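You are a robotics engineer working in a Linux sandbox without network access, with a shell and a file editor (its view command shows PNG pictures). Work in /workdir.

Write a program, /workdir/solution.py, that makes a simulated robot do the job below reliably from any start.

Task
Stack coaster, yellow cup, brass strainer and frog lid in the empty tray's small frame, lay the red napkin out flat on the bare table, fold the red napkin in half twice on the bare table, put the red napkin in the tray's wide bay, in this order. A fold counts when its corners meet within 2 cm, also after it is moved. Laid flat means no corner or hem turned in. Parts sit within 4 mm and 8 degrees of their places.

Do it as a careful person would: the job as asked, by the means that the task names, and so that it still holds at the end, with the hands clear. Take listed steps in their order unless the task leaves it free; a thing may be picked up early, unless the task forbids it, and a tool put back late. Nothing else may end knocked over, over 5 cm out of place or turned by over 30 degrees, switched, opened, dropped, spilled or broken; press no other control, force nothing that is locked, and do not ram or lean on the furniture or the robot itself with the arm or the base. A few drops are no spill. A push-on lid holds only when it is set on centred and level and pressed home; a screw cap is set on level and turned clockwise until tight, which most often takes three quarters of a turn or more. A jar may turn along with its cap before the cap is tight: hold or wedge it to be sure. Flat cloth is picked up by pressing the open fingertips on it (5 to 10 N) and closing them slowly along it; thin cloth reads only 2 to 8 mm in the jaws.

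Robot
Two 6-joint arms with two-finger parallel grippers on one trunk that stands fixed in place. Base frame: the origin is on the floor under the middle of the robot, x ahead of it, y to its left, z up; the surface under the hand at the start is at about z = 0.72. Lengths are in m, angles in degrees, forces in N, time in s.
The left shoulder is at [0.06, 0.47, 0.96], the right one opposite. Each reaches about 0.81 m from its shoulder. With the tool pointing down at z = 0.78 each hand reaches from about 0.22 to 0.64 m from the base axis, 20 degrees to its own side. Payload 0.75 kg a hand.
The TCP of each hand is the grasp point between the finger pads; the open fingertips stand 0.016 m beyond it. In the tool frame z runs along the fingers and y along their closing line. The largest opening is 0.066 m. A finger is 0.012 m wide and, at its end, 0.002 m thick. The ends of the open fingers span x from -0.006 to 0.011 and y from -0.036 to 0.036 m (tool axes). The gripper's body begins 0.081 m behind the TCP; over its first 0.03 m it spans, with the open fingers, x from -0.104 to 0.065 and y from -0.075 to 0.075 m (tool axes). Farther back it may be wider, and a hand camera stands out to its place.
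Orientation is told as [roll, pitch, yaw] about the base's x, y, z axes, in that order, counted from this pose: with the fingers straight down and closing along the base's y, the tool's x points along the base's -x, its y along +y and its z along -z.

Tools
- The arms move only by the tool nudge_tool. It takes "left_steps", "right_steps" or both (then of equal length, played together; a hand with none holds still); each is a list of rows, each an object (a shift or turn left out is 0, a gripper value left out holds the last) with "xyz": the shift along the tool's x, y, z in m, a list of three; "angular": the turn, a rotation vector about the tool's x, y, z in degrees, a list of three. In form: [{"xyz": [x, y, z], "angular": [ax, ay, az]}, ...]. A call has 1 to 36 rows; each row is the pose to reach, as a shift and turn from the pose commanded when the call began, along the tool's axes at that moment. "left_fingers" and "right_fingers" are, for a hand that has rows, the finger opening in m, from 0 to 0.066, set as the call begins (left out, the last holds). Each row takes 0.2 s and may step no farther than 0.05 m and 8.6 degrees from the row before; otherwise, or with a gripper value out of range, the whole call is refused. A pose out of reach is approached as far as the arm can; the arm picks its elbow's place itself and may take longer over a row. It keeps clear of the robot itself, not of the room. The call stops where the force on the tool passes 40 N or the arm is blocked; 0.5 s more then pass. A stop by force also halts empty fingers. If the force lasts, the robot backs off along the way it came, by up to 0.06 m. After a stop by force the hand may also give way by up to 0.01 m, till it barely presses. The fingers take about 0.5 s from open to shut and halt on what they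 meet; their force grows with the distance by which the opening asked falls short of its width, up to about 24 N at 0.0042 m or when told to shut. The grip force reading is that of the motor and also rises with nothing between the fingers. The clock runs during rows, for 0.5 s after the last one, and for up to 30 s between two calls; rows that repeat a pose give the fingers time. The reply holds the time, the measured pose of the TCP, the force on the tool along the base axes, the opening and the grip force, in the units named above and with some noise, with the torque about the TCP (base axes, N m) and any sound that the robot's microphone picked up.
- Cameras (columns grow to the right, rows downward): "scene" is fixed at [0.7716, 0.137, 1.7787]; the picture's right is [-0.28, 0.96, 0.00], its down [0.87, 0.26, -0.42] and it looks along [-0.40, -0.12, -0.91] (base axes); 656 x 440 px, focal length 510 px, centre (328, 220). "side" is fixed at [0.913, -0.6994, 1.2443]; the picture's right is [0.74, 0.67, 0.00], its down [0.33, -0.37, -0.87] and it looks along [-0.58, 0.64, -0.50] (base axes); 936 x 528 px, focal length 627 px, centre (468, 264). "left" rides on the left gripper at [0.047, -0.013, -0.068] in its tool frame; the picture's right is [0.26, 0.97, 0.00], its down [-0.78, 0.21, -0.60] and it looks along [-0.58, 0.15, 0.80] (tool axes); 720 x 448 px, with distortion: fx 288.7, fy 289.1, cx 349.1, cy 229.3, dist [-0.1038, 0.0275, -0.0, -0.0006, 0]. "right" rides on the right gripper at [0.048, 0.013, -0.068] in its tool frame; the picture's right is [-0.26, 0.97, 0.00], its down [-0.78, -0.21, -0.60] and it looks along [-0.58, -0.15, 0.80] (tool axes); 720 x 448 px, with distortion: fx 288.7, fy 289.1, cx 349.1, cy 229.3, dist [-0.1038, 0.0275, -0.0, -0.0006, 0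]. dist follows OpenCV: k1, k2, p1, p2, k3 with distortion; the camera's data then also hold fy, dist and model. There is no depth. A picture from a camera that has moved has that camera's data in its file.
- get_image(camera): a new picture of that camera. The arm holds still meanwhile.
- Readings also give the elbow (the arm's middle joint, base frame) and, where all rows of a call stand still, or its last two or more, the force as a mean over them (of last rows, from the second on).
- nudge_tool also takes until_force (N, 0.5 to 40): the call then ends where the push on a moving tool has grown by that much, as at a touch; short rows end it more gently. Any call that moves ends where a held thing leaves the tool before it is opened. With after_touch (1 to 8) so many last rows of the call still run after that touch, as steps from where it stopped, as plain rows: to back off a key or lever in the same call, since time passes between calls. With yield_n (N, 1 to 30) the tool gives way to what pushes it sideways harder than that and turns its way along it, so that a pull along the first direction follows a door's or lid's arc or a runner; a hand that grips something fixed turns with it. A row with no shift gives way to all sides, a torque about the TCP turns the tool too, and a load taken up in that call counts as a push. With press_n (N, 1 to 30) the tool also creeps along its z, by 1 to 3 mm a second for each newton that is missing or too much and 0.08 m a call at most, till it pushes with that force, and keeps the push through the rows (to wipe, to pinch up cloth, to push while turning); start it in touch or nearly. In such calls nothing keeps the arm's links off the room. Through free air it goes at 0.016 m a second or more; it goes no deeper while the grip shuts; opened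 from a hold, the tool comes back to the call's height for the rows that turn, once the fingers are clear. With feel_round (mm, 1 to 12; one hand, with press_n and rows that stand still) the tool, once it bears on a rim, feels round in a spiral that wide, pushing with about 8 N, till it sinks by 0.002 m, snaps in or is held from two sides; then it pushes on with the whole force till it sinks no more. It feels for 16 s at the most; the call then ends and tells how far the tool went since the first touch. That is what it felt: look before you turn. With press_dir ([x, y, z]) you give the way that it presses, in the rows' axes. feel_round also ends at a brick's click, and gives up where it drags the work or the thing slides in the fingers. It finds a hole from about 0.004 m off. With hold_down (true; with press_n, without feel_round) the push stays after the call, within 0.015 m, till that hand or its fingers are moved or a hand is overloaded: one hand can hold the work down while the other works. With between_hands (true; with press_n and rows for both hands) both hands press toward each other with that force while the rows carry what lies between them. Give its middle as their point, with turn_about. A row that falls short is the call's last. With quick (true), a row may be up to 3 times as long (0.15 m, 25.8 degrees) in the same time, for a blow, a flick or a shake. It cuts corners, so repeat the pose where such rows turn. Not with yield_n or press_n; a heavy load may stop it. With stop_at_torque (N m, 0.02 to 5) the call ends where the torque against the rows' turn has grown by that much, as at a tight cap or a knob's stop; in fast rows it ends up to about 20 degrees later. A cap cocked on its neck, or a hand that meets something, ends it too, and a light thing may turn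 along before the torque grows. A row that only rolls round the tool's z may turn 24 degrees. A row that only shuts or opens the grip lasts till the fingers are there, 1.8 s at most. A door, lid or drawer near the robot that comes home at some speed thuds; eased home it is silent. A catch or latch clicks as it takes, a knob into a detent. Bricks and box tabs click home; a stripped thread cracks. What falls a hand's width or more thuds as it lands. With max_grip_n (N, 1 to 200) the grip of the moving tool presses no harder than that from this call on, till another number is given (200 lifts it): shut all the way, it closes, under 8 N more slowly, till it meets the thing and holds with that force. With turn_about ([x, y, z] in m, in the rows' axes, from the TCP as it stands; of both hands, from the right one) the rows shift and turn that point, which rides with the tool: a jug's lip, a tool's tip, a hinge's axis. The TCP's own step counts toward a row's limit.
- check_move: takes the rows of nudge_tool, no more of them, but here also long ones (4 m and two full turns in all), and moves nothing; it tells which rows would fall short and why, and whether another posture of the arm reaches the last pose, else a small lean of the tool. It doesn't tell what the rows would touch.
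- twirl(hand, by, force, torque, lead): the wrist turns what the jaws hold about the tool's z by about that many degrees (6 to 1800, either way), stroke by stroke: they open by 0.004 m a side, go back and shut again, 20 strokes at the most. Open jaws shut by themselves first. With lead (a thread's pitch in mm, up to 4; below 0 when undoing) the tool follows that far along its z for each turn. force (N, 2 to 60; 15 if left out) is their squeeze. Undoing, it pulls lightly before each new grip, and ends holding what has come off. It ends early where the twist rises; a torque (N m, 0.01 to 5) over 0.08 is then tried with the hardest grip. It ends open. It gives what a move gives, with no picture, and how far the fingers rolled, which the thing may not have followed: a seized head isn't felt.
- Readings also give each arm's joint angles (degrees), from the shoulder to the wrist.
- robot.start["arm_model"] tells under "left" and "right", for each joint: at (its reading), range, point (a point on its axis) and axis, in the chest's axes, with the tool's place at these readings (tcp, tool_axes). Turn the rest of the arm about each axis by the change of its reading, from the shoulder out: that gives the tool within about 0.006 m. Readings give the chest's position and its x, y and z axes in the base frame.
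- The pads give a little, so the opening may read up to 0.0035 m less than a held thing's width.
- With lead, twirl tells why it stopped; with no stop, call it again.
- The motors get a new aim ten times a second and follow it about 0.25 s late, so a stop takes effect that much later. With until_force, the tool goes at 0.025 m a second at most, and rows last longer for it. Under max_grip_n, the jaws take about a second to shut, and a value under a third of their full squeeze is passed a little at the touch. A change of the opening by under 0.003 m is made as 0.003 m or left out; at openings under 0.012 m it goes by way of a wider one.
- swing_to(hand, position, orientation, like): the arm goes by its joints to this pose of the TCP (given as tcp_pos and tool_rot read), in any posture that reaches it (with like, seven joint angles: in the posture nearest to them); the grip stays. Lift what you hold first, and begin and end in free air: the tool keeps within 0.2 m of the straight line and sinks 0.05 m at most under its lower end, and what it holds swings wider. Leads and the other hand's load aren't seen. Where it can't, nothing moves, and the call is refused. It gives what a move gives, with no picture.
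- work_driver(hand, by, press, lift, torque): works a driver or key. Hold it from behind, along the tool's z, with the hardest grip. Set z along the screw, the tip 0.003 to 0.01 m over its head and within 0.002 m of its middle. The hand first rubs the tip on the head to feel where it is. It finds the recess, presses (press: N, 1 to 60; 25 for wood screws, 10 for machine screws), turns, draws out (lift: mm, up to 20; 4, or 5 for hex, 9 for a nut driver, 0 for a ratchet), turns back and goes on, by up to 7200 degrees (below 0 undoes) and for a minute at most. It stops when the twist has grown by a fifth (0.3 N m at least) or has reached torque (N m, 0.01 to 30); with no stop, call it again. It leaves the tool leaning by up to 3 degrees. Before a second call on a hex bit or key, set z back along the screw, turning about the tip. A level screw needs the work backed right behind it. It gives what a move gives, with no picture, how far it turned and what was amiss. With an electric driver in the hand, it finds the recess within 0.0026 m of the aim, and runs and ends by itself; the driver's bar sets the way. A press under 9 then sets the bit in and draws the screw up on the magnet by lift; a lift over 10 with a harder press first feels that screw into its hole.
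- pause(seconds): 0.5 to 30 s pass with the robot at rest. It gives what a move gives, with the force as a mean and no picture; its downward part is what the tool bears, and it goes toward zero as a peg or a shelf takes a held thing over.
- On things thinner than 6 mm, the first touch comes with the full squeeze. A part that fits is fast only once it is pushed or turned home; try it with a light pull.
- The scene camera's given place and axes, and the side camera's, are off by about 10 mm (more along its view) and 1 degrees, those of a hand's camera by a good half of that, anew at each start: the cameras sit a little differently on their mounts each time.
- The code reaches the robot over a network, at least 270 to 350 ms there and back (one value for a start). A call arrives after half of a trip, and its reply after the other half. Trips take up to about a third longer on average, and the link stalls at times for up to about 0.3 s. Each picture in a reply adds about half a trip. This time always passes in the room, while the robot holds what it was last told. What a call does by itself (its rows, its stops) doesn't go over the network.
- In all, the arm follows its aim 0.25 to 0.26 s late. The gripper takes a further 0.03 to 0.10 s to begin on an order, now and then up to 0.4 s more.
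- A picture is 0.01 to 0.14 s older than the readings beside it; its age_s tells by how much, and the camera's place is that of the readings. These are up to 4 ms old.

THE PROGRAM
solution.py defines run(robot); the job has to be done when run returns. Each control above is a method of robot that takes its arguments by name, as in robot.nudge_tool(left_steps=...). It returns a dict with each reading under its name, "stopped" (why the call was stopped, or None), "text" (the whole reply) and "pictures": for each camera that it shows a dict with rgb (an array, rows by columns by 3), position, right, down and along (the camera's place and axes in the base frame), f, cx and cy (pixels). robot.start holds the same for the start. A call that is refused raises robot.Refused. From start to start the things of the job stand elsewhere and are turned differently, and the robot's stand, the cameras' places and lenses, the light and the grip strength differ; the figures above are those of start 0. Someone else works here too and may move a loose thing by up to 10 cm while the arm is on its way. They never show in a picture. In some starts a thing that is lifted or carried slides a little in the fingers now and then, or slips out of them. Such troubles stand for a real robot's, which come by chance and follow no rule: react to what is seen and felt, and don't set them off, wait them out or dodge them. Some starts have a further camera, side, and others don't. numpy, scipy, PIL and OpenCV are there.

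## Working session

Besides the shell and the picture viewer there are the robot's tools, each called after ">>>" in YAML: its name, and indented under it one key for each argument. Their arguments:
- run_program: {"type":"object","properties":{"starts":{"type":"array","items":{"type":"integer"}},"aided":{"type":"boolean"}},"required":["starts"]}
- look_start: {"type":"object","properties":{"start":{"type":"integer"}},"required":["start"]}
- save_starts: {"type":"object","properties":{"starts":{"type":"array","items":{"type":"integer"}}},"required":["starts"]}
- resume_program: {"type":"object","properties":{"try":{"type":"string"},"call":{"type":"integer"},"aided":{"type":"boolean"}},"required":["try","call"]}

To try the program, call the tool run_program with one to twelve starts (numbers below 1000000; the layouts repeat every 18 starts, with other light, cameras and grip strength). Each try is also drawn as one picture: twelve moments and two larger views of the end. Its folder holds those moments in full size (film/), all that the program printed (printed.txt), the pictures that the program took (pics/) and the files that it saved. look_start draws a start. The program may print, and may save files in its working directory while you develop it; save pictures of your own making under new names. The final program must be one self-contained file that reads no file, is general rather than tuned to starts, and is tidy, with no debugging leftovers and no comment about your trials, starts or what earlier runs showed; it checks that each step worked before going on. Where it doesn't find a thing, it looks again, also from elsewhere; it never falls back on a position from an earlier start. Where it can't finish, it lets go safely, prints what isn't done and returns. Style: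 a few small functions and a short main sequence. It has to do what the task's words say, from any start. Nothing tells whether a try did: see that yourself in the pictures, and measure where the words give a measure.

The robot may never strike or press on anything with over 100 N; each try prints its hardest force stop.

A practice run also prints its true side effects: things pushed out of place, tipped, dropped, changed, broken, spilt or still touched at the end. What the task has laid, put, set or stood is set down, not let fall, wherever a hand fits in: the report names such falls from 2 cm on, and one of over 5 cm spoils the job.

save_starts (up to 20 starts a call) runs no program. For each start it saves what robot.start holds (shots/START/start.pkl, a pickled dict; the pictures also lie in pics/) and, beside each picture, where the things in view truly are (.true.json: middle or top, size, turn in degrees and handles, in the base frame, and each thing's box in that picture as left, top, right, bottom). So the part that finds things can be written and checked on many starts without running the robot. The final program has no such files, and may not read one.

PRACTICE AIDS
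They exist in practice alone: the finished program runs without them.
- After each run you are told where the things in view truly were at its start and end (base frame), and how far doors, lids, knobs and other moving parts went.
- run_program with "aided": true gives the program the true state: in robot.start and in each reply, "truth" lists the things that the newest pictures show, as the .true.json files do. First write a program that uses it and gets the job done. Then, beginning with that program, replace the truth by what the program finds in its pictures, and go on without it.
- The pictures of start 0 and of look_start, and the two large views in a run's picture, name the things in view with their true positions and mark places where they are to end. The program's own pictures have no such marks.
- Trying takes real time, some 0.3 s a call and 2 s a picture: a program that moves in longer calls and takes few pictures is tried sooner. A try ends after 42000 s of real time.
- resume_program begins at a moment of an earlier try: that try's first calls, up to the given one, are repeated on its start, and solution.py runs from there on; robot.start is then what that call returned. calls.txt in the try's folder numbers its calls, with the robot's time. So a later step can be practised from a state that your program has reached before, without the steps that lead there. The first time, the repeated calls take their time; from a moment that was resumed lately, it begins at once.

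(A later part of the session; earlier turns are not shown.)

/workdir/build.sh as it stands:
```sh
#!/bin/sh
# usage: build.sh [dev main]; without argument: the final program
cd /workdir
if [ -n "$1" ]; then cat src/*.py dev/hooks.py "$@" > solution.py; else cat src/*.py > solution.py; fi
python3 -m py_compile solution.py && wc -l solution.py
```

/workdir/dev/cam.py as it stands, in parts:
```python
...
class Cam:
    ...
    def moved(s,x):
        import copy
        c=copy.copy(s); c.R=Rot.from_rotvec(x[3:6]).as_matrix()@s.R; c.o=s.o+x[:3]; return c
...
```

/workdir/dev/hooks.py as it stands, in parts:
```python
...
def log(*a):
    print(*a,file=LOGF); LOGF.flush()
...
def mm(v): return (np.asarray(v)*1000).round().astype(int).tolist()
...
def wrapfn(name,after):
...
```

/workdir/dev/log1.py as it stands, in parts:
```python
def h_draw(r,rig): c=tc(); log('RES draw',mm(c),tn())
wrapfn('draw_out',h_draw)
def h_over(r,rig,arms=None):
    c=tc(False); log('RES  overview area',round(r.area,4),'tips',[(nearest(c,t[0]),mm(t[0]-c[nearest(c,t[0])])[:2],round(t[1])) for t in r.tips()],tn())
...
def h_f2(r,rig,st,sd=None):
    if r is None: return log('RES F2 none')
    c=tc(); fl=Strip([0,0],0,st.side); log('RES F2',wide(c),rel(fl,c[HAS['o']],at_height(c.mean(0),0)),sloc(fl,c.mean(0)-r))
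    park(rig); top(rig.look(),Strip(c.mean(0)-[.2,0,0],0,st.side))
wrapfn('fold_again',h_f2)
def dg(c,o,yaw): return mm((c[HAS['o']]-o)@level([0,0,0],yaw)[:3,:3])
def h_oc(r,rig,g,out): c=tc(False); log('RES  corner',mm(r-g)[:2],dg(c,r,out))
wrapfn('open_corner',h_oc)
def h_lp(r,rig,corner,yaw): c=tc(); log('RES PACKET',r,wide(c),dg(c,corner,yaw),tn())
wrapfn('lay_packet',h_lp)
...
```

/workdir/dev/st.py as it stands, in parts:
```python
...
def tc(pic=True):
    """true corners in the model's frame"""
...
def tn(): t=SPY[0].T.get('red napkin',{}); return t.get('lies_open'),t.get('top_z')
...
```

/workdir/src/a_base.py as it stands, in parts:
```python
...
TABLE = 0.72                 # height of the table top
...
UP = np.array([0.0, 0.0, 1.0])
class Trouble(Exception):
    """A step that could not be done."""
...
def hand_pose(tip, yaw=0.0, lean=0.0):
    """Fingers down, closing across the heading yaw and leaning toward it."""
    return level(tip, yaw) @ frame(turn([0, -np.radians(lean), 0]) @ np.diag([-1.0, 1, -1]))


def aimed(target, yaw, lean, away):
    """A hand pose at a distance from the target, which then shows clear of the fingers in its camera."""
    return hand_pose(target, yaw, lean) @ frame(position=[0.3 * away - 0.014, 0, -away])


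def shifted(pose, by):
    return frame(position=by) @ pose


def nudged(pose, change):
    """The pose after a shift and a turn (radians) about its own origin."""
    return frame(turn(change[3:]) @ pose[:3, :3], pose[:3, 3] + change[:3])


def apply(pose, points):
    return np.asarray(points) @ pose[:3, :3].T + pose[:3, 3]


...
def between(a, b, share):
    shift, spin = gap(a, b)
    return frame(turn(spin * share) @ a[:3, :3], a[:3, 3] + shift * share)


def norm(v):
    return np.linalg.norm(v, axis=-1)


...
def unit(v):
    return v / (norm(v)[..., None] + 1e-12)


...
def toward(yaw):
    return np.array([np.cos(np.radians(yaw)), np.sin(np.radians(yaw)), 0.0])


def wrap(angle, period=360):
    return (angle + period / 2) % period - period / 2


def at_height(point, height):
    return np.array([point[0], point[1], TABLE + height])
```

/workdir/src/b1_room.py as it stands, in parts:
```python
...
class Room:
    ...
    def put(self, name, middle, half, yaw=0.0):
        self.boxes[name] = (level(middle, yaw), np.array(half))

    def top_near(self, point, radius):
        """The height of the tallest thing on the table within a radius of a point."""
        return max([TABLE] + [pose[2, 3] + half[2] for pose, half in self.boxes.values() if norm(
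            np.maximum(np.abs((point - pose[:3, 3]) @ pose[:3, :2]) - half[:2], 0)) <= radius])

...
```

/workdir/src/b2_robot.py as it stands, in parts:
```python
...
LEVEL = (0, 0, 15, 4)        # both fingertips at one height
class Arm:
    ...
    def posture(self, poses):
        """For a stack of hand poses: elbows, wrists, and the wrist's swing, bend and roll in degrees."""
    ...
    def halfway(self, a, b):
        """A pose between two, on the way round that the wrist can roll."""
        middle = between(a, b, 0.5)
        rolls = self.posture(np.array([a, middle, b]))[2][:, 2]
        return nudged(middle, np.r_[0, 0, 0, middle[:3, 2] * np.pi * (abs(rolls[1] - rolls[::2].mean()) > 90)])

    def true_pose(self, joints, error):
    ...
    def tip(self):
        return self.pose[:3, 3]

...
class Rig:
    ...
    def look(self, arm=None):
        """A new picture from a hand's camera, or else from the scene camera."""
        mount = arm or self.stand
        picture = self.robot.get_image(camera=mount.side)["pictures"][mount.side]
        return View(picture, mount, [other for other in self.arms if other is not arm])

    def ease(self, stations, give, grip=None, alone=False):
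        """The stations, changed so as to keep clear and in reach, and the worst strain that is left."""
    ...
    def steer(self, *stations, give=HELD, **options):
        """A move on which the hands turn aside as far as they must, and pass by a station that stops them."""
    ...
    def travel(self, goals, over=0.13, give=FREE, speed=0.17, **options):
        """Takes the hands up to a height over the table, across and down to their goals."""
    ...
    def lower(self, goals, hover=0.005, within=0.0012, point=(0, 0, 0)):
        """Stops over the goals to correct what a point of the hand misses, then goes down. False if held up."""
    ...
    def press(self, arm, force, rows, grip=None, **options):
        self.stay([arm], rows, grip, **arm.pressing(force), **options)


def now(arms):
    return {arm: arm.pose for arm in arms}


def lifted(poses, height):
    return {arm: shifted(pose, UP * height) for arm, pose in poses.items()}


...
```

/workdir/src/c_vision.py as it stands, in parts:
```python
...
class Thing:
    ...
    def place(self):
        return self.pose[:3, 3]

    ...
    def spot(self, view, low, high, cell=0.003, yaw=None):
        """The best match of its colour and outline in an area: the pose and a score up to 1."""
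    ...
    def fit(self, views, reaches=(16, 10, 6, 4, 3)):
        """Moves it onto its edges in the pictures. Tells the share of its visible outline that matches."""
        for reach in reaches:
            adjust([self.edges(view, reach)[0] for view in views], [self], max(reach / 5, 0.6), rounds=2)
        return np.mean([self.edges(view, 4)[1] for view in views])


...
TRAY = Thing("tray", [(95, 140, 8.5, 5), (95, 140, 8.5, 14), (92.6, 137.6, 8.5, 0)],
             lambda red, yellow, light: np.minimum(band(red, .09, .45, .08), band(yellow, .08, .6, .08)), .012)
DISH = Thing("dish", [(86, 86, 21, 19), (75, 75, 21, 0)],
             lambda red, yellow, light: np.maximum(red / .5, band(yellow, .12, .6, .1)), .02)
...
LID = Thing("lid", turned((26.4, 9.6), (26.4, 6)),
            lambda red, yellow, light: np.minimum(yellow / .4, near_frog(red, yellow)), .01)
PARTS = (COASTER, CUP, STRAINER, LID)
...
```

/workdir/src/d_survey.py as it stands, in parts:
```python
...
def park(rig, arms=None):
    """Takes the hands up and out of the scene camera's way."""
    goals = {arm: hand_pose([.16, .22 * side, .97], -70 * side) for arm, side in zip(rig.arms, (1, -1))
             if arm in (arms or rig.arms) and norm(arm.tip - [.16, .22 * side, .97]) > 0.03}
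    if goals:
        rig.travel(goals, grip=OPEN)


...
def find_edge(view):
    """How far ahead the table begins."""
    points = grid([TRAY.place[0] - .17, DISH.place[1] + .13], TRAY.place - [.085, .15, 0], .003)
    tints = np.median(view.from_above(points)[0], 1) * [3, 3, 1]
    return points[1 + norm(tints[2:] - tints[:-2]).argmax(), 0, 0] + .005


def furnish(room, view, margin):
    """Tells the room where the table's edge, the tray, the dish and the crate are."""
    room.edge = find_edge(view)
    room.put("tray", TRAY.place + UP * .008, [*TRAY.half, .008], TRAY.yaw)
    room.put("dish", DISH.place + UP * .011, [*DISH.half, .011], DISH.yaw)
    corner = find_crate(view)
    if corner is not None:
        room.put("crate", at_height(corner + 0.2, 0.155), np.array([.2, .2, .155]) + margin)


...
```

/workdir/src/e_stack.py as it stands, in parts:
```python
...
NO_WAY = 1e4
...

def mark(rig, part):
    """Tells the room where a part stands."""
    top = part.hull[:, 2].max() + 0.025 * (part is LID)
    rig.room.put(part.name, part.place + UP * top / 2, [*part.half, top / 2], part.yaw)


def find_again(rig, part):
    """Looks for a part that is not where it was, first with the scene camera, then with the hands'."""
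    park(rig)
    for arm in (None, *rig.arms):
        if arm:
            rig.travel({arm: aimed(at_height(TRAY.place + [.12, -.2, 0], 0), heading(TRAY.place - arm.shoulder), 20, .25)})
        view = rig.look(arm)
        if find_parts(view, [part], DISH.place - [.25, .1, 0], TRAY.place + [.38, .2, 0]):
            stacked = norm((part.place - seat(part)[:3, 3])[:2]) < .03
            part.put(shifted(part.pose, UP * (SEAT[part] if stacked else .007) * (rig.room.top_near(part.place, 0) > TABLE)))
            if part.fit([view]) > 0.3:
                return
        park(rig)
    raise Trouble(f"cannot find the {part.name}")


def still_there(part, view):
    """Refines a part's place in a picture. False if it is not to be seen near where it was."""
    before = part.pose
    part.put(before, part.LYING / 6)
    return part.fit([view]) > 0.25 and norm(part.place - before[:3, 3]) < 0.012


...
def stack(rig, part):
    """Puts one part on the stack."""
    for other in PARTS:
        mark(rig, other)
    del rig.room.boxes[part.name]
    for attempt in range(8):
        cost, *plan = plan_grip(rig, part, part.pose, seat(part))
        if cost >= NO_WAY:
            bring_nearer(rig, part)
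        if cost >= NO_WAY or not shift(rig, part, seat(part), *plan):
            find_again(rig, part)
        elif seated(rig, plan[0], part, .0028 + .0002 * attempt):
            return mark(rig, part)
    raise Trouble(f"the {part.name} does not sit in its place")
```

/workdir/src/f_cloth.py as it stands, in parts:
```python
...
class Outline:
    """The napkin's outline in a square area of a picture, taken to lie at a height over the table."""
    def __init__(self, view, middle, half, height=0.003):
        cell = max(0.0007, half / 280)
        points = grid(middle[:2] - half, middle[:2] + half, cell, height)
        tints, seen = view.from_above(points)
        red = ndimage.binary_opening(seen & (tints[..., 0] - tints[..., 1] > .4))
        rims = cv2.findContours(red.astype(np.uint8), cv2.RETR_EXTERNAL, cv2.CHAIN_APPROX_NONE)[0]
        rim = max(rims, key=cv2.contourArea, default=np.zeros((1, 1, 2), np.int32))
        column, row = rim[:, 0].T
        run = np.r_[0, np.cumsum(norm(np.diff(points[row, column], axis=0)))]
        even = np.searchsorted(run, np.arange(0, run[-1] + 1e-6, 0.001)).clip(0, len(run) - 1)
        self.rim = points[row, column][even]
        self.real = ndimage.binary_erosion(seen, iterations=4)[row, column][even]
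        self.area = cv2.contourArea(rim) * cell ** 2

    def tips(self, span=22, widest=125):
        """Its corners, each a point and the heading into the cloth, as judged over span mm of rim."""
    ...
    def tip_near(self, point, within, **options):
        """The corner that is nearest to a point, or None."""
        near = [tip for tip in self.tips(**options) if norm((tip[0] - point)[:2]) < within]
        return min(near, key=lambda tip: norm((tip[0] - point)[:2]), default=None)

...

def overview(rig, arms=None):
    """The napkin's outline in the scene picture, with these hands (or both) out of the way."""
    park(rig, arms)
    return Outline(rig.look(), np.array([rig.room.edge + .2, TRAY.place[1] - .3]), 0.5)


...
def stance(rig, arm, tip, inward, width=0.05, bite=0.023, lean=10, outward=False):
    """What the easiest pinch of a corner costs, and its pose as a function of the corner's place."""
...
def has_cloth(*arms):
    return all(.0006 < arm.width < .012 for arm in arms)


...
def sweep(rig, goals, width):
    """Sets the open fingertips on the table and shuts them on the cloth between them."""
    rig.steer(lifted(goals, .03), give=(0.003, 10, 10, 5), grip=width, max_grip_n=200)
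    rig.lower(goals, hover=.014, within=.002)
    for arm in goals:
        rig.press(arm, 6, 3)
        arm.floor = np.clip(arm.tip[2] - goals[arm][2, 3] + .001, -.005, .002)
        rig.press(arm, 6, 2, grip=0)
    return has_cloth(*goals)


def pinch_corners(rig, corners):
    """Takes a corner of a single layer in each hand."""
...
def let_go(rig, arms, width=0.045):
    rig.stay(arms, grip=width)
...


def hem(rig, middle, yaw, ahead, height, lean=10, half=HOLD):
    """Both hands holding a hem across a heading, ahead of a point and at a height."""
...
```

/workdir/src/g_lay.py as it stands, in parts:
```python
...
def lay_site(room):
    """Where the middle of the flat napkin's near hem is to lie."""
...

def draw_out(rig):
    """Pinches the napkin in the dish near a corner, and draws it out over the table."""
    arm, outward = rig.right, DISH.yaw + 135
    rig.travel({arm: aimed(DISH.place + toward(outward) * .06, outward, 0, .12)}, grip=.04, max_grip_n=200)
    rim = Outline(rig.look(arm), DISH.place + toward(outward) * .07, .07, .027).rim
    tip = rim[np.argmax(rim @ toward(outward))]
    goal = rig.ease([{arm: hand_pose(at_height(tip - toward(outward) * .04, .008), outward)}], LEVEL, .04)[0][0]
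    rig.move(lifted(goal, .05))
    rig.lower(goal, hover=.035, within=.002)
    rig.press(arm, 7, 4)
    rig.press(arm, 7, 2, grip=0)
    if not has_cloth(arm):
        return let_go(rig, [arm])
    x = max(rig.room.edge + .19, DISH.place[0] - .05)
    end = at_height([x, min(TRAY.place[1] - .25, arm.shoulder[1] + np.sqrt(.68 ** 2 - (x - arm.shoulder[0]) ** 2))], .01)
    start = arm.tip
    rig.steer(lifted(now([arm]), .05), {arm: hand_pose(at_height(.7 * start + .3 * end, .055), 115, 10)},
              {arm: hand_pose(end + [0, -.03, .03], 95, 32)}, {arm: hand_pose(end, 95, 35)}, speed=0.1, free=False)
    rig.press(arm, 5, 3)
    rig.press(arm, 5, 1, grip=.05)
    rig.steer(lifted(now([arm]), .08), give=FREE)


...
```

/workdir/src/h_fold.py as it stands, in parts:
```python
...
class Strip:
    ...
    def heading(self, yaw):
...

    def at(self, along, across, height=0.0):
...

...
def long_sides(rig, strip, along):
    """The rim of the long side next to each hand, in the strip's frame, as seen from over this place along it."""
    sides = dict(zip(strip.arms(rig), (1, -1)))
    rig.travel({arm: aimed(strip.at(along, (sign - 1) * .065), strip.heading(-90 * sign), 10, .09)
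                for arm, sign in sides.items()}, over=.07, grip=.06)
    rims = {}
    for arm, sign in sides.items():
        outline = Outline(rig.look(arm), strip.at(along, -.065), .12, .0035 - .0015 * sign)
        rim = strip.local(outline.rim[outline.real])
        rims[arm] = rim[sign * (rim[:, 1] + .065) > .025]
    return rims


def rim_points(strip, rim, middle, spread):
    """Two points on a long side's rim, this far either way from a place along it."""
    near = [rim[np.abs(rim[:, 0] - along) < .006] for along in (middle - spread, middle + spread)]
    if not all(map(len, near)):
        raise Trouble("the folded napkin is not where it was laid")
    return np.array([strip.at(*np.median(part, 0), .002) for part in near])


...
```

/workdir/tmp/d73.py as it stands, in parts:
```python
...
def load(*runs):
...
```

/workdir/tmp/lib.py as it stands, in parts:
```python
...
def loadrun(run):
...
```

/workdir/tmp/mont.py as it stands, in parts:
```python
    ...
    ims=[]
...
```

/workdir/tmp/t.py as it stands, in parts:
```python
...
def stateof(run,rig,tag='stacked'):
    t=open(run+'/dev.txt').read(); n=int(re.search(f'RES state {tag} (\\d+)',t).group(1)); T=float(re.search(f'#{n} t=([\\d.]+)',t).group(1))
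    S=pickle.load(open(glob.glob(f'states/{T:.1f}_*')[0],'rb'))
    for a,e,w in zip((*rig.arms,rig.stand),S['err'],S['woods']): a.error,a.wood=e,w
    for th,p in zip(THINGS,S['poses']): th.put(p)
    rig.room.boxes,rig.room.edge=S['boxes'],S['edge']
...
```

```bash
cd /workdir && cat > tmp/a.py <<'E'
import sys; sys.path.insert(0,'tmp')
from t import *
rig,V,T=loadrun('runs/112_start16')
print(open('runs/112_start16/dev.txt').read().count('RES state'))
a=rig.left
for x,y in((.335,.176),(.485,.276)):
  for le in (40,25,0):
    for yaw in (180,150,120,90,-90,-120,-150):
        p=hand_pose([x,y,.73],yaw,le); print(x,le,yaw,round(heading(p[:3,3]-a.shoulder)),a.posture(p[None])[2].round(),end=' | ')
    print()
print(np.degrees(a.limits))
E
python3 tmp/a.py; grep -n -E "stopped|force on|passed|blocked" runs/112_start{2,8}/dev.txt | cut -c1-330 | head
```

```text
0
0.335 40 180 -47 [[-22.  85. 154.]] | 0.335 40 150 -47 [[ -8.  95. 170.]] | 0.335 40 120 -47 [[   6.   96. -172.]] | 0.335 40 90 -47 [[  20.   87. -155.]] | 0.335 40 -90 -47 [[-94.  34. 148.]] | 0.335 40 -120 -47 [[-57.  50. 139.]] | 0.335 40 -150 -47 [[-37.  68. 143.]] | 
0.335 25 180 -47 [[-17.  67. 151.]] | 0.335 25 150 -47 [[ -6.  74. 169.]] | 0.335 25 120 -47 [[   5.   75. -172.]] | 0.335 25 90 -47 [[  15.   68. -153.]] | 0.335 25 -90 -47 [[-59.  23. 108.]] | 0.335 25 -120 -47 [[-41.  40. 120.]] | 0.335 25 -150 -47 [[-28.  55. 134.]] | 
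0.335 0 180 -47 [[ -0.  39. 133.]] | 0.335 0 150 -47 [[ -0.  39. 163.]] | 0.335 0 120 -47 [[  -0.   39. -167.]] | 0.335 0 90 -47 [[  -0.   39. -137.]] | 0.335 0 -90 -47 [[-0. 39. 43.]] | 0.335 0 -120 -47 [[-0. 39. 73.]] | 0.335 0 -150 -47 [[ -0.  39. 103.]] | 
0.485 40 180 -25 [[-13. 113. 160.]] | 0.485 40 150 -25 [[   3.  124. -175.]] | 0.485 40 120 -25 [[  18.  106. -153.]] | 0.485 40 90 -25 [[  31.   85. -139.]] | 0.485 40 -90 -25 [[-59.  48. 128.]] | 0.485 40 -120 -25 [[-39.  71. 132.]] | 0.485 40 -150 -25 [[-26.  93. 143.]] | 
0.485 25 180 -25 [[ -9.  86. 162.]] | 0.485 25 150 -25 [[   2.   89. -176.]] | 0.485 25 120 -25 [[  12.   82. -154.]] | 0.485 25 90 -25 [[  22.   70. -135.]] | 0.485 25 -90 -25 [[-38.  42. 105.]] | 0.485 25 -120 -25 [[-28.  59. 123.]] | 0.485 25 -150 -25 [[-18.  75. 141.]] | 
0.485 0 180 -25 [[  0.  48. 155.]] | 0.485 0 150 -25 [[   0.   48. -175.]] | 0.485 0 120 -25 [[   0.   48. -145.]] | 0.485 0 90 -25 [[   0.   48. -115.]] | 0.485 0 -90 -25 [[ 0. 48. 65.]] | 0.485 0 -120 -25 [[ 0. 48. 95.]] | 0.485 0 -150 -25 [[  0.  48. 125.]] | 
[[-175.  175.]
 [-104.   70.]
 [   2.  178.]
 [-175.  175.]
 [-105.  126.]
 [-175.  175.]]
runs/112_start2/dev.txt:554:#265 t=539.4 rt=881 2 {'press_n': 6, 'press_dir': [0.42819405521457093, -0.0011294284714941751, 0.9036861045021266], 'right_fingers': 0.0} r:[0.3677, -0.0693, 0.7373][-1.6, -24.8, 28.5] F[-0.2, 0.2, -0.6] w0.0025 stopped in row 1 (right hand): the force on the tool passed its limit at 45 N (the readin
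runs/112_start8/dev.txt:200:#105 t=211.1 rt=198 16 {} l:[0.5243, 0.1136, 0.8146][-2.7, -30.3, -44.1] F[1.5, -2.1, -0.9] w0.0 stopped in row 6 (left hand): the held thing left the tool; the commanded pose is now the measured one ['stopped in row 6 (left hand): the held thing left the tool; the commanded pose is now the measured o
runs/112_start8/dev.txt:556:#275 t=518.6 rt=700 2 {'press_n': 6, 'press_dir': [0.17489926880146414, -0.003900245105202736, 0.984578607253292], 'right_fingers': 0.0} r:[0.2829, -0.1273, 0.7355][-0.9, -8.6, 27.6] F[-0.9, -0.8, 0.2] w0.0372 stopped in row 1 (right hand): the force on the tool passed its limit at 45 N (the readings 
runs/112_start8/dev.txt:604:#297 t=555.5 rt=764 2 {'press_n': 6, 'press_dir': [0.18360949347061403, -0.0005102867958214028, 0.9829991320010669], 'right_fingers': 0.0} r:[0.2901, -0.1302, 0.7358][-1.0, -9.5, 25.2] F[0.2, 0.4, 0.7] w0.0342 stopped in row 1 (right hand): the force on the tool passed its limit at 43 N (the readings 
```

```bash
cd /workdir && python3 tmp/mont.py 2 600 runs/112_start9/pics/32[01]_*.png 2>/dev/null || ls runs/112_start9/pics | tail -5
```

```text
361_right.png
362_left.json
362_left.png
363_side.json
363_side.png
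```

```bash
cd /workdir && python3 tmp/mont.py 3 520 runs/112_start9/pics/361_right.png runs/112_start9/pics/362_left.png runs/112_start9/pics/363_side.png; grep -n -B8 -A1 "#275 " runs/112_start8/dev.txt | cut -c1-300
```

```text
548-   ease 0.0 ['hd33 t10>33']
549-#271 t=513.2 rt=688 4 {'max_grip_n': 200, 'right_fingers': 0.05} r:[0.2768, -0.1206, 0.7678][-0.9, -9.1, 28.7] F[0.5, 1.6, 3.5] w0.05  
550-   miss r [-0.5  2.4 -0.5]
551-#272 t=514.4 rt=690 2 {} r:[0.277, -0.1234, 0.7525][-1.0, -9.2, 29.2] F[0.9, 1.2, 3.3] w0.05  
552-   miss r [-0.1 -0.4  0.1]
553-#273 t=516.1 rt=694 4 {} r:[0.2785, -0.1218, 0.7382][-0.6, -8.9, 28.8] F[-3.0, -3.7, 3.4] w0.05  
554-   miss r [ 1.6  1.3 -0.2]
555-#274 t=517.5 rt=697 3 {'press_n': 6, 'press_dir': [0.1715526499636979, -0.002357571281653061, 0.9851721322429319]} r:[0.279, -0.1215, 0.7358][-0.5, -9.1, 28.3] F[-6.3, -8.8, 18.4] w0.0503  ['left_mean force: [-1.31, 2.93, 2.07]', 'right_mean force: [-3.83, -5.56, 10.48]']
556:#275 t=518.6 rt=700 2 {'press_n': 6, 'press_dir': [0.17489926880146414, -0.003900245105202736, 0.984578607253292], 'right_fingers': 0.0} r:[0.2829, -0.1273, 0.7355][-0.9, -8.6, 27.6] F[-0.9, -0.8, 0.2] w0.0372 stopped in row 1 (right hand): the force on the tool passed its limit at 45 N (the rea
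557-#276 pic {'camera': 'side'}
```

View /workdir/tmp/v.png

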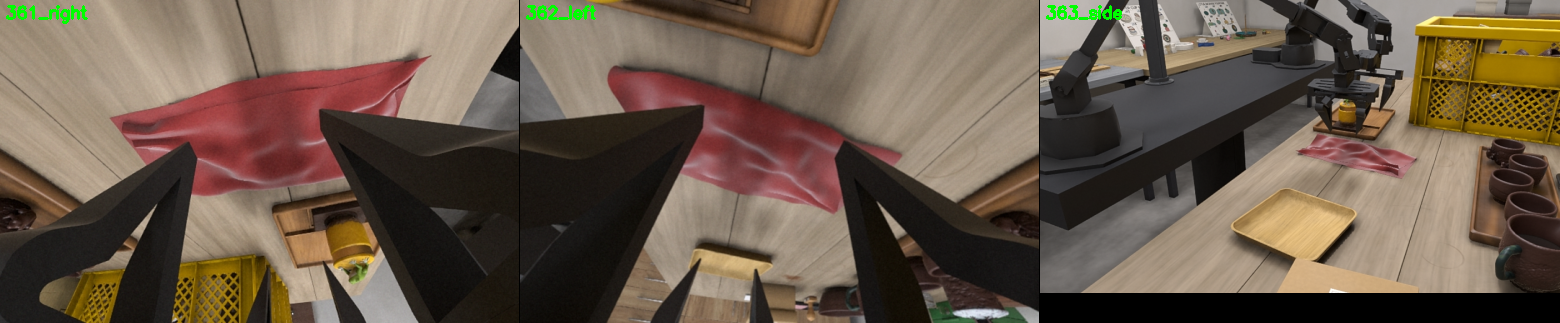

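```bash
cd /workdir && cp -r src bak/src_122 && python3 - <<'E'
import re
def sub(f,a,b):
    s=open(f).read(); assert s.count(a)==1,(f,a,s.count(a)); open(f,'w').write(s.replace(a,b))
sub('src/b2_robot.py','''        middle = between(a, b, 0.5)
        rolls = self.posture(np.array([a, middle, b]))[2][:, 2]
        return nudged(middle, np.r_[0, 0, 0, middle[:3, 2] * np.pi * (abs(rolls[1] - rolls[::2].mean()) > 90)])
''','''        outward = np.array([heading(pose[:3, 3] - self.shoulder) for pose in (a, b)])
        first, last = outward + wrap([heading(pose[:3, 1]) - 90 for pose in (a, b)] - outward)
        half = np.r_[0, 0, 0, UP * np.radians(last - first) / 2]
        return between(nudged(a, half), nudged(b, -half), 0.5)
''')
sub('src/f_cloth.py','''        rig.press(arm, 6, 2, grip=0)
    return''','''        for force in (6, 4, 3):
            if arm.width > .012:
                rig.press(arm, force, 2, grip=0)
    return''')
sub('src/f_cloth.py','''        self.area = cv2.contourArea(rim) * cell ** 2
''','''        self.area = cv2.contourArea(rim) * cell ** 2
        self.middle = points[red].mean(0) if red.any() else middle
''')
sub('src/f_cloth.py','''def overview(rig, arms=None):
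    """The napkin's outline in the scene picture, with these hands (or both) out of the way."""
    park(rig, arms)
    return Outline(rig.look(), np.array([rig.room.edge + .2, TRAY.place[1] - .3]), 0.5)
''','''def overview(rig, height=0.003):
    """The napkin's outline in the scene picture."""
    return Outline(look_over(rig), np.array([rig.room.edge + .2, TRAY.place[1] - .3]), 0.5, height)
''')
sub('src/d_survey.py','''    room.edge = find_edge(view)
    room.put("tray", TRAY.place + UP * .008, [*TRAY.half, .008], TRAY.yaw)
    room.put("dish", DISH.place + UP * .011, [*DISH.half, .011], DISH.yaw)
    corner''','''    room.edge = find_edge(view)
    mark(room, TRAY, DISH)
    corner''')
sub('src/d_survey.py','''def furnish(room, view, margin):''','''def mark(room, *things):
    """Tells the room where these things stand."""
    for thing in things:
        top = thing.hull[:, 2].max() + (0.025 if thing is LID else 0.002)
        room.put(thing.name, thing.place + UP * top / 2, [*thing.half, top / 2], thing.yaw)


def furnish(room, view, margin):''')
s=open('src/d_survey.py').read()
s+='''

def look_over(rig):
    """A scene picture with the hands out of the way. Finds the tray and the dish again if they have moved."""
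    park(rig)
    view = rig.look()
    for thing in (TRAY, DISH):
        pose, score = thing.spot(view, thing.place - .12, thing.place + .12, cell=0.004)
        if score > 0.45 and norm(pose[:3, 3] - thing.place) > .015:
            thing.put(pose)
            thing.fit([view])
            mark(rig.room, thing)
    return view
'''
open('src/d_survey.py','w').write(s)
sub('src/e_stack.py','''def mark(rig, part):
    """Tells the room where a part stands."""
    top = part.hull[:, 2].max() + 0.025 * (part is LID)
    rig.room.put(part.name, part.place + UP * top / 2, [*part.half, top / 2], part.yaw)


''','')
sub('src/e_stack.py','''    park(rig)
    for arm in (None, *rig.arms):
        if arm:
            rig.travel({arm: aimed(at_height(TRAY.place + [.12, -.2, 0], 0), heading(TRAY.place - arm.shoulder), 20, .25)})
        view = rig.look(arm)
''','''    for arm in (None, *rig.arms):
        if arm:
            rig.travel({arm: aimed(at_height(TRAY.place + [.12, -.2, 0], 0), heading(TRAY.place - arm.shoulder), 20, .25)})
        view = rig.look(arm) if arm else look_over(rig)
''')
sub('src/e_stack.py','''    for other in PARTS:
        mark(rig, other)
''','''    mark(rig.room, *PARTS)
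''')
sub('src/e_stack.py','return mark(rig, part)','return mark(rig.room, part)')
sub('src/h_fold.py','''    near = [rim[np.abs(rim[:, 0] - along) < .006] for along in (middle - spread, middle + spread)]
    if not all(map(len, near)):
        raise Trouble("the folded napkin is not where it was laid")
    return np.array([strip.at(*np.median(part, 0), .002) for part in near])
''','''    near = rim[np.abs(rim[:, 0] - middle) < spread + .008]
    if len(near) < 40:
        raise Trouble("the folded napkin is not where it was laid")
    line = np.polyfit(*near.T, 1)
    return np.array([strip.at(along, np.polyval(line, along), .002) for along in (middle - spread, middle + spread)])
''')
sub('src/h_fold.py','aimed(strip.at(along, (sign - 1) * .065)','aimed(strip.at(along, sign * .055 - .065)')
s=open('src/g_lay.py').read()
a=s.index('def draw_out'); 
s=s[:a]+'''def lay_heap(rig, site):
    """Lifts the heaped napkin by a wad off its middle and lays it down so that two corners trail toward the robot."""
    middle = overview(rig, .02).middle
    in_dish = norm((middle - DISH.place)[:2]) < .08
    arm, yaw = min(rig.arms, key=lambda arm: norm(arm.shoulder - middle)), (DISH.yaw + 90) * in_dish
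    wad = at_height(middle + toward(yaw) * .04, .004 + .004 * in_dish)
    rig.travel({arm: aimed(wad, yaw, 0, .11)}, grip=.06, max_grip_n=12)
    if in_dish and not still_there(DISH, rig.look(arm)):
        return
    goal = rig.ease([{arm: hand_pose(wad, yaw)}], LEVEL, .06)[0][0]
    rig.steer(lifted(goal, .06))
    rig.lower(goal, hover=.035, within=.002)
    rig.press(arm, 6, 3)
    rig.press(arm, 6, 1, grip=0)
    if arm.width > .002:
        way = [{arm: hand_pose(site + [ahead, 0, height], 0, lean)} for ahead, height, lean in
               ((-.03, .24, 0), (-.02, .145, 0), (.03, .11, 10), (.1, .082, 20), (.17, .06, 30), (.175, .015, 30))]
        rig.steer(lifted(now([arm]), .24), way[0], speed=0.12, free=False)
        rig.steer(*way[1:], speed=0.08, free=False)
    let_go(rig, [arm])


def flat_corners(outline):
    """The napkin's corners if it lies flat, with each of them sharp; else None."""
    corners = outline.corners(wrap(cv2.minAreaRect(outline.rim[:, :2].astype(np.float32))[2], 90))
    sides, diagonals = (norm(corners - np.roll(corners, step, 0)) for step in (1, 2))
    sharp = all(outline.tip_near(corner, .008, span=16, widest=115) for corner in corners)
    return corners if sharp and sides.min() > .24 and diagonals.min() > .355 and outline.area > .064 else None


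def near_corners(rig, outline):
    """For each hand a corner on its side, as near to the robot as can be; None without two such corners."""
    found = {}
    for arm, slant in zip(rig.arms, (-.5, .5)):
        tips = [tip for tip in outline.tips() if rig.room.top_near(tip[0], .02) == TABLE
                and all(.1 < norm(tip[0] - other) < .3 for other, _ in found.values()) and stance(rig, arm, *tip)[0] < NO_WAY]
        if not tips:
            return None
        found[arm] = min(tips, key=lambda tip: tip[0] @ [1, slant, 0])
    return found


def take_in_turn(rig, corners):
    """Pinches the left corner, draws it aside to make room, and pinches the right one."""
    left, right = rig.arms
    if not pinch_corners(rig, {left: corners[left]}):
        return False
    line = at_height(left.tip, .003) - corners[right][0]
    rig.steer(lifted(now([left]), .025), {left: shifted(left.pose, unit(line) * max(.21 - norm(line), 0) + UP * .025)}, speed=0.08)
    return pinch_corners(rig, {right: corners[right]}) and has_cloth(left)


def spread(rig, site):
    """Lifts the napkin by the two held corners and lays it down from its far hem to the site."""
    far = min(.345, .675 - site[0])
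    rig.steer(lifted(now(rig.arms), .04), speed=0.08)
    rig.steer(hem(rig, site, 0, .08, .15), hem(rig, site, 0, .2, .31, 35), hem(rig, site, 0, far, .30, 55),
              give=(0.003, 15, 20, 15), free=False)
    rig.steer(*[hem(rig, site, 0, *station) for station in ((far - .005, .245, 55), (.205, .21, 35), (.125, .16, 20),
                                                            (.055, .08), (.012, .025))],
              give=(0.002, 15, 20, 15), speed=0.1, free=False)
    rig.steer(hem(rig, site, 0, .002, .006), speed=0.06, free=False)


def lay_out(rig):
    """Lays the napkin out flat and returns its corners."""
    for attempt in range(8):
        outline = overview(rig)
        if flat_corners(outline) is not None:
            return flat_corners(outline)
        corners = norm((outline.middle - DISH.place)[:2]) > .08 and near_corners(rig, outline)
        if not corners:
            lay_heap(rig, lay_site(rig.room))
            continue
        if take_in_turn(rig, corners):
            spread(rig, lay_site(rig.room))
        let_go(rig, rig.arms)
    raise Trouble("the napkin does not lie flat")
'''
open('src/g_lay.py','w').write(s)
sub('dev/log1.py','''def h_draw(r,rig): c=tc(); log('RES draw',mm(c),tn())
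wrapfn('draw_out',h_draw)''','''def h_draw(r,rig,site): c=tc(); log('RES heap',mm(c-site),tn())
wrapfn('lay_heap',h_draw)''')
sub('dev/log1.py','def h_over(r,rig,arms=None):','def h_over(r,rig,h=None):')
E
cat > tmp/a.py <<'E'
import sys; sys.path.insert(0,'tmp')
from t import *
for s in (0,2,3,4,5,6,8,9,10,12,17):
    run=f'runs/112_start{s}'; rig,V,T=loadrun(run); stateof(run,rig)
    n=int(re.search('RES state stacked (\\d+)',open(run+'/dev.txt').read()).group(1))
    v=[v for v in V if v.mount is rig.stand and v.n>=n-1][0]
    o=Outline(v,np.array([rig.room.edge + .2, TRAY.place[1] - .3]), 0.5, .02)
    t0=time.time(); r=[(th.spot(v,th.place-.12,th.place+.12,cell=.004)) for th in (TRAY,DISH)]
    print(s,(apply(np.linalg.inv(DISH.pose),o.middle)*1000).round(),round(o.area,4),[(round(float(sc),2),int(1000*norm(p[:3,3]-th.place)),round(heading(p[:3,0])-th.yaw)) for (p,sc),th in zip(r,(TRAY,DISH))],round(time.time()-t0,2))
E
python3 tmp/a.py
```

```text
0 [44. -2. 20.] 0.0195 [(0.81, 2, 3), (0.9, 1, -2)] 0.21
2 [109. -50.  20.] 0.0198 [(0.5, 135, 93), (0.8, 123, -1)] 0.22
3 [18. -5. 20.] 0.0198 [(0.83, 2, 3), (0.92, 1, 1)] 0.23
4 [-4. -1. 20.] 0.0195 [(0.86, 2, 2), (0.92, 1, 1)] 0.21
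5 [45. 29. 20.] 0.0194 [(0.85, 2, 3), (0.9, 1, -2)] 0.2
6 [15. -3. 20.] 0.0202 [(0.83, 2, 3), (0.92, 1, -1)] 0.2
8 [27. 13. 20.] 0.0199 [(0.85, 2, 3), (0.86, 5, -2)] 0.21
9 [44.  8. 20.] 0.0197 [(0.85, 2, -3), (0.9, 1, 0)] 0.2
10 [-1.  0. 20.] 0.02 [(0.83, 2, 3), (0.89, 5, 3)] 0.22
12 [ 27. -13.  20.] 0.0199 [(0.86, 2, -2), (0.89, 5, -1)] 0.21
17 [55. 23. 20.] 0.0197 [(0.85, 2, -3), (0.88, 5, 2)] 0.23
```

```bash
cd /workdir && python3 - <<'E'
s=open('src/f_cloth.py').read()
s=s.replace("        self.middle = points[red].mean(0) if red.any() else middle\n","        self.middle = points[cv2.fillPoly(np.zeros(red.shape, np.uint8), [rim], 1) > 0].mean(0)\n")
open('src/f_cloth.py','w').write(s)
s=open('tmp/t.py').read()
s=s.replace("S=pickle.load(open(glob.glob(f'states/{T:.1f}_*')[0],'rb'))","S=[S for S in (pickle.load(open(f,'rb')) for f in glob.glob(f'states/{T:.1f}_*')) if S['n']==n][0]")
open('tmp/t.py','w').write(s)
E
python3 tmp/a.py
```

```text
0 [-3. -1. 20.] 0.0195 [(0.81, 2, 3), (0.9, 1, -2)] 0.23
2 [-4.  0. 20.] 0.0189 [(0.86, 2, -3), (0.88, 1, 2)] 0.22
3 [-4. -2. 20.] 0.0198 [(0.83, 2, 3), (0.92, 1, 1)] 0.22
4 [-4. -1. 20.] 0.0195 [(0.86, 2, 2), (0.92, 1, 1)] 0.22
5 [-4. -1. 20.] 0.0194 [(0.85, 2, 3), (0.9, 1, -2)] 0.22
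6 [-3. -1. 20.] 0.0202 [(0.83, 2, 3), (0.92, 1, -1)] 0.22
8 [-6. -2. 20.] 0.0199 [(0.85, 2, 3), (0.86, 5, -2)] 0.21
9 [-2.  0. 20.] 0.0197 [(0.85, 2, -3), (0.9, 1, 0)] 0.21
10 [-3. -2. 20.] 0.02 [(0.83, 2, 3), (0.89, 5, 3)] 0.22
12 [-3. -2. 20.] 0.0199 [(0.86, 2, -2), (0.89, 5, -1)] 0.22
17 [-2. -2. 20.] 0.0197 [(0.85, 2, -3), (0.88, 5, 2)] 0.21
```

```bash
cd /workdir && sed -i 's/wad = at_height(middle + toward(yaw) \* .04, /wad = at_height(middle + toward(yaw - 10) * .043, /' src/g_lay.py && ./build.sh dev/st.py dev/log1.py dev/x11.py && python3 -m pyflakes solution.py 2>/dev/null | head
```

```text
1795 solution.py
```

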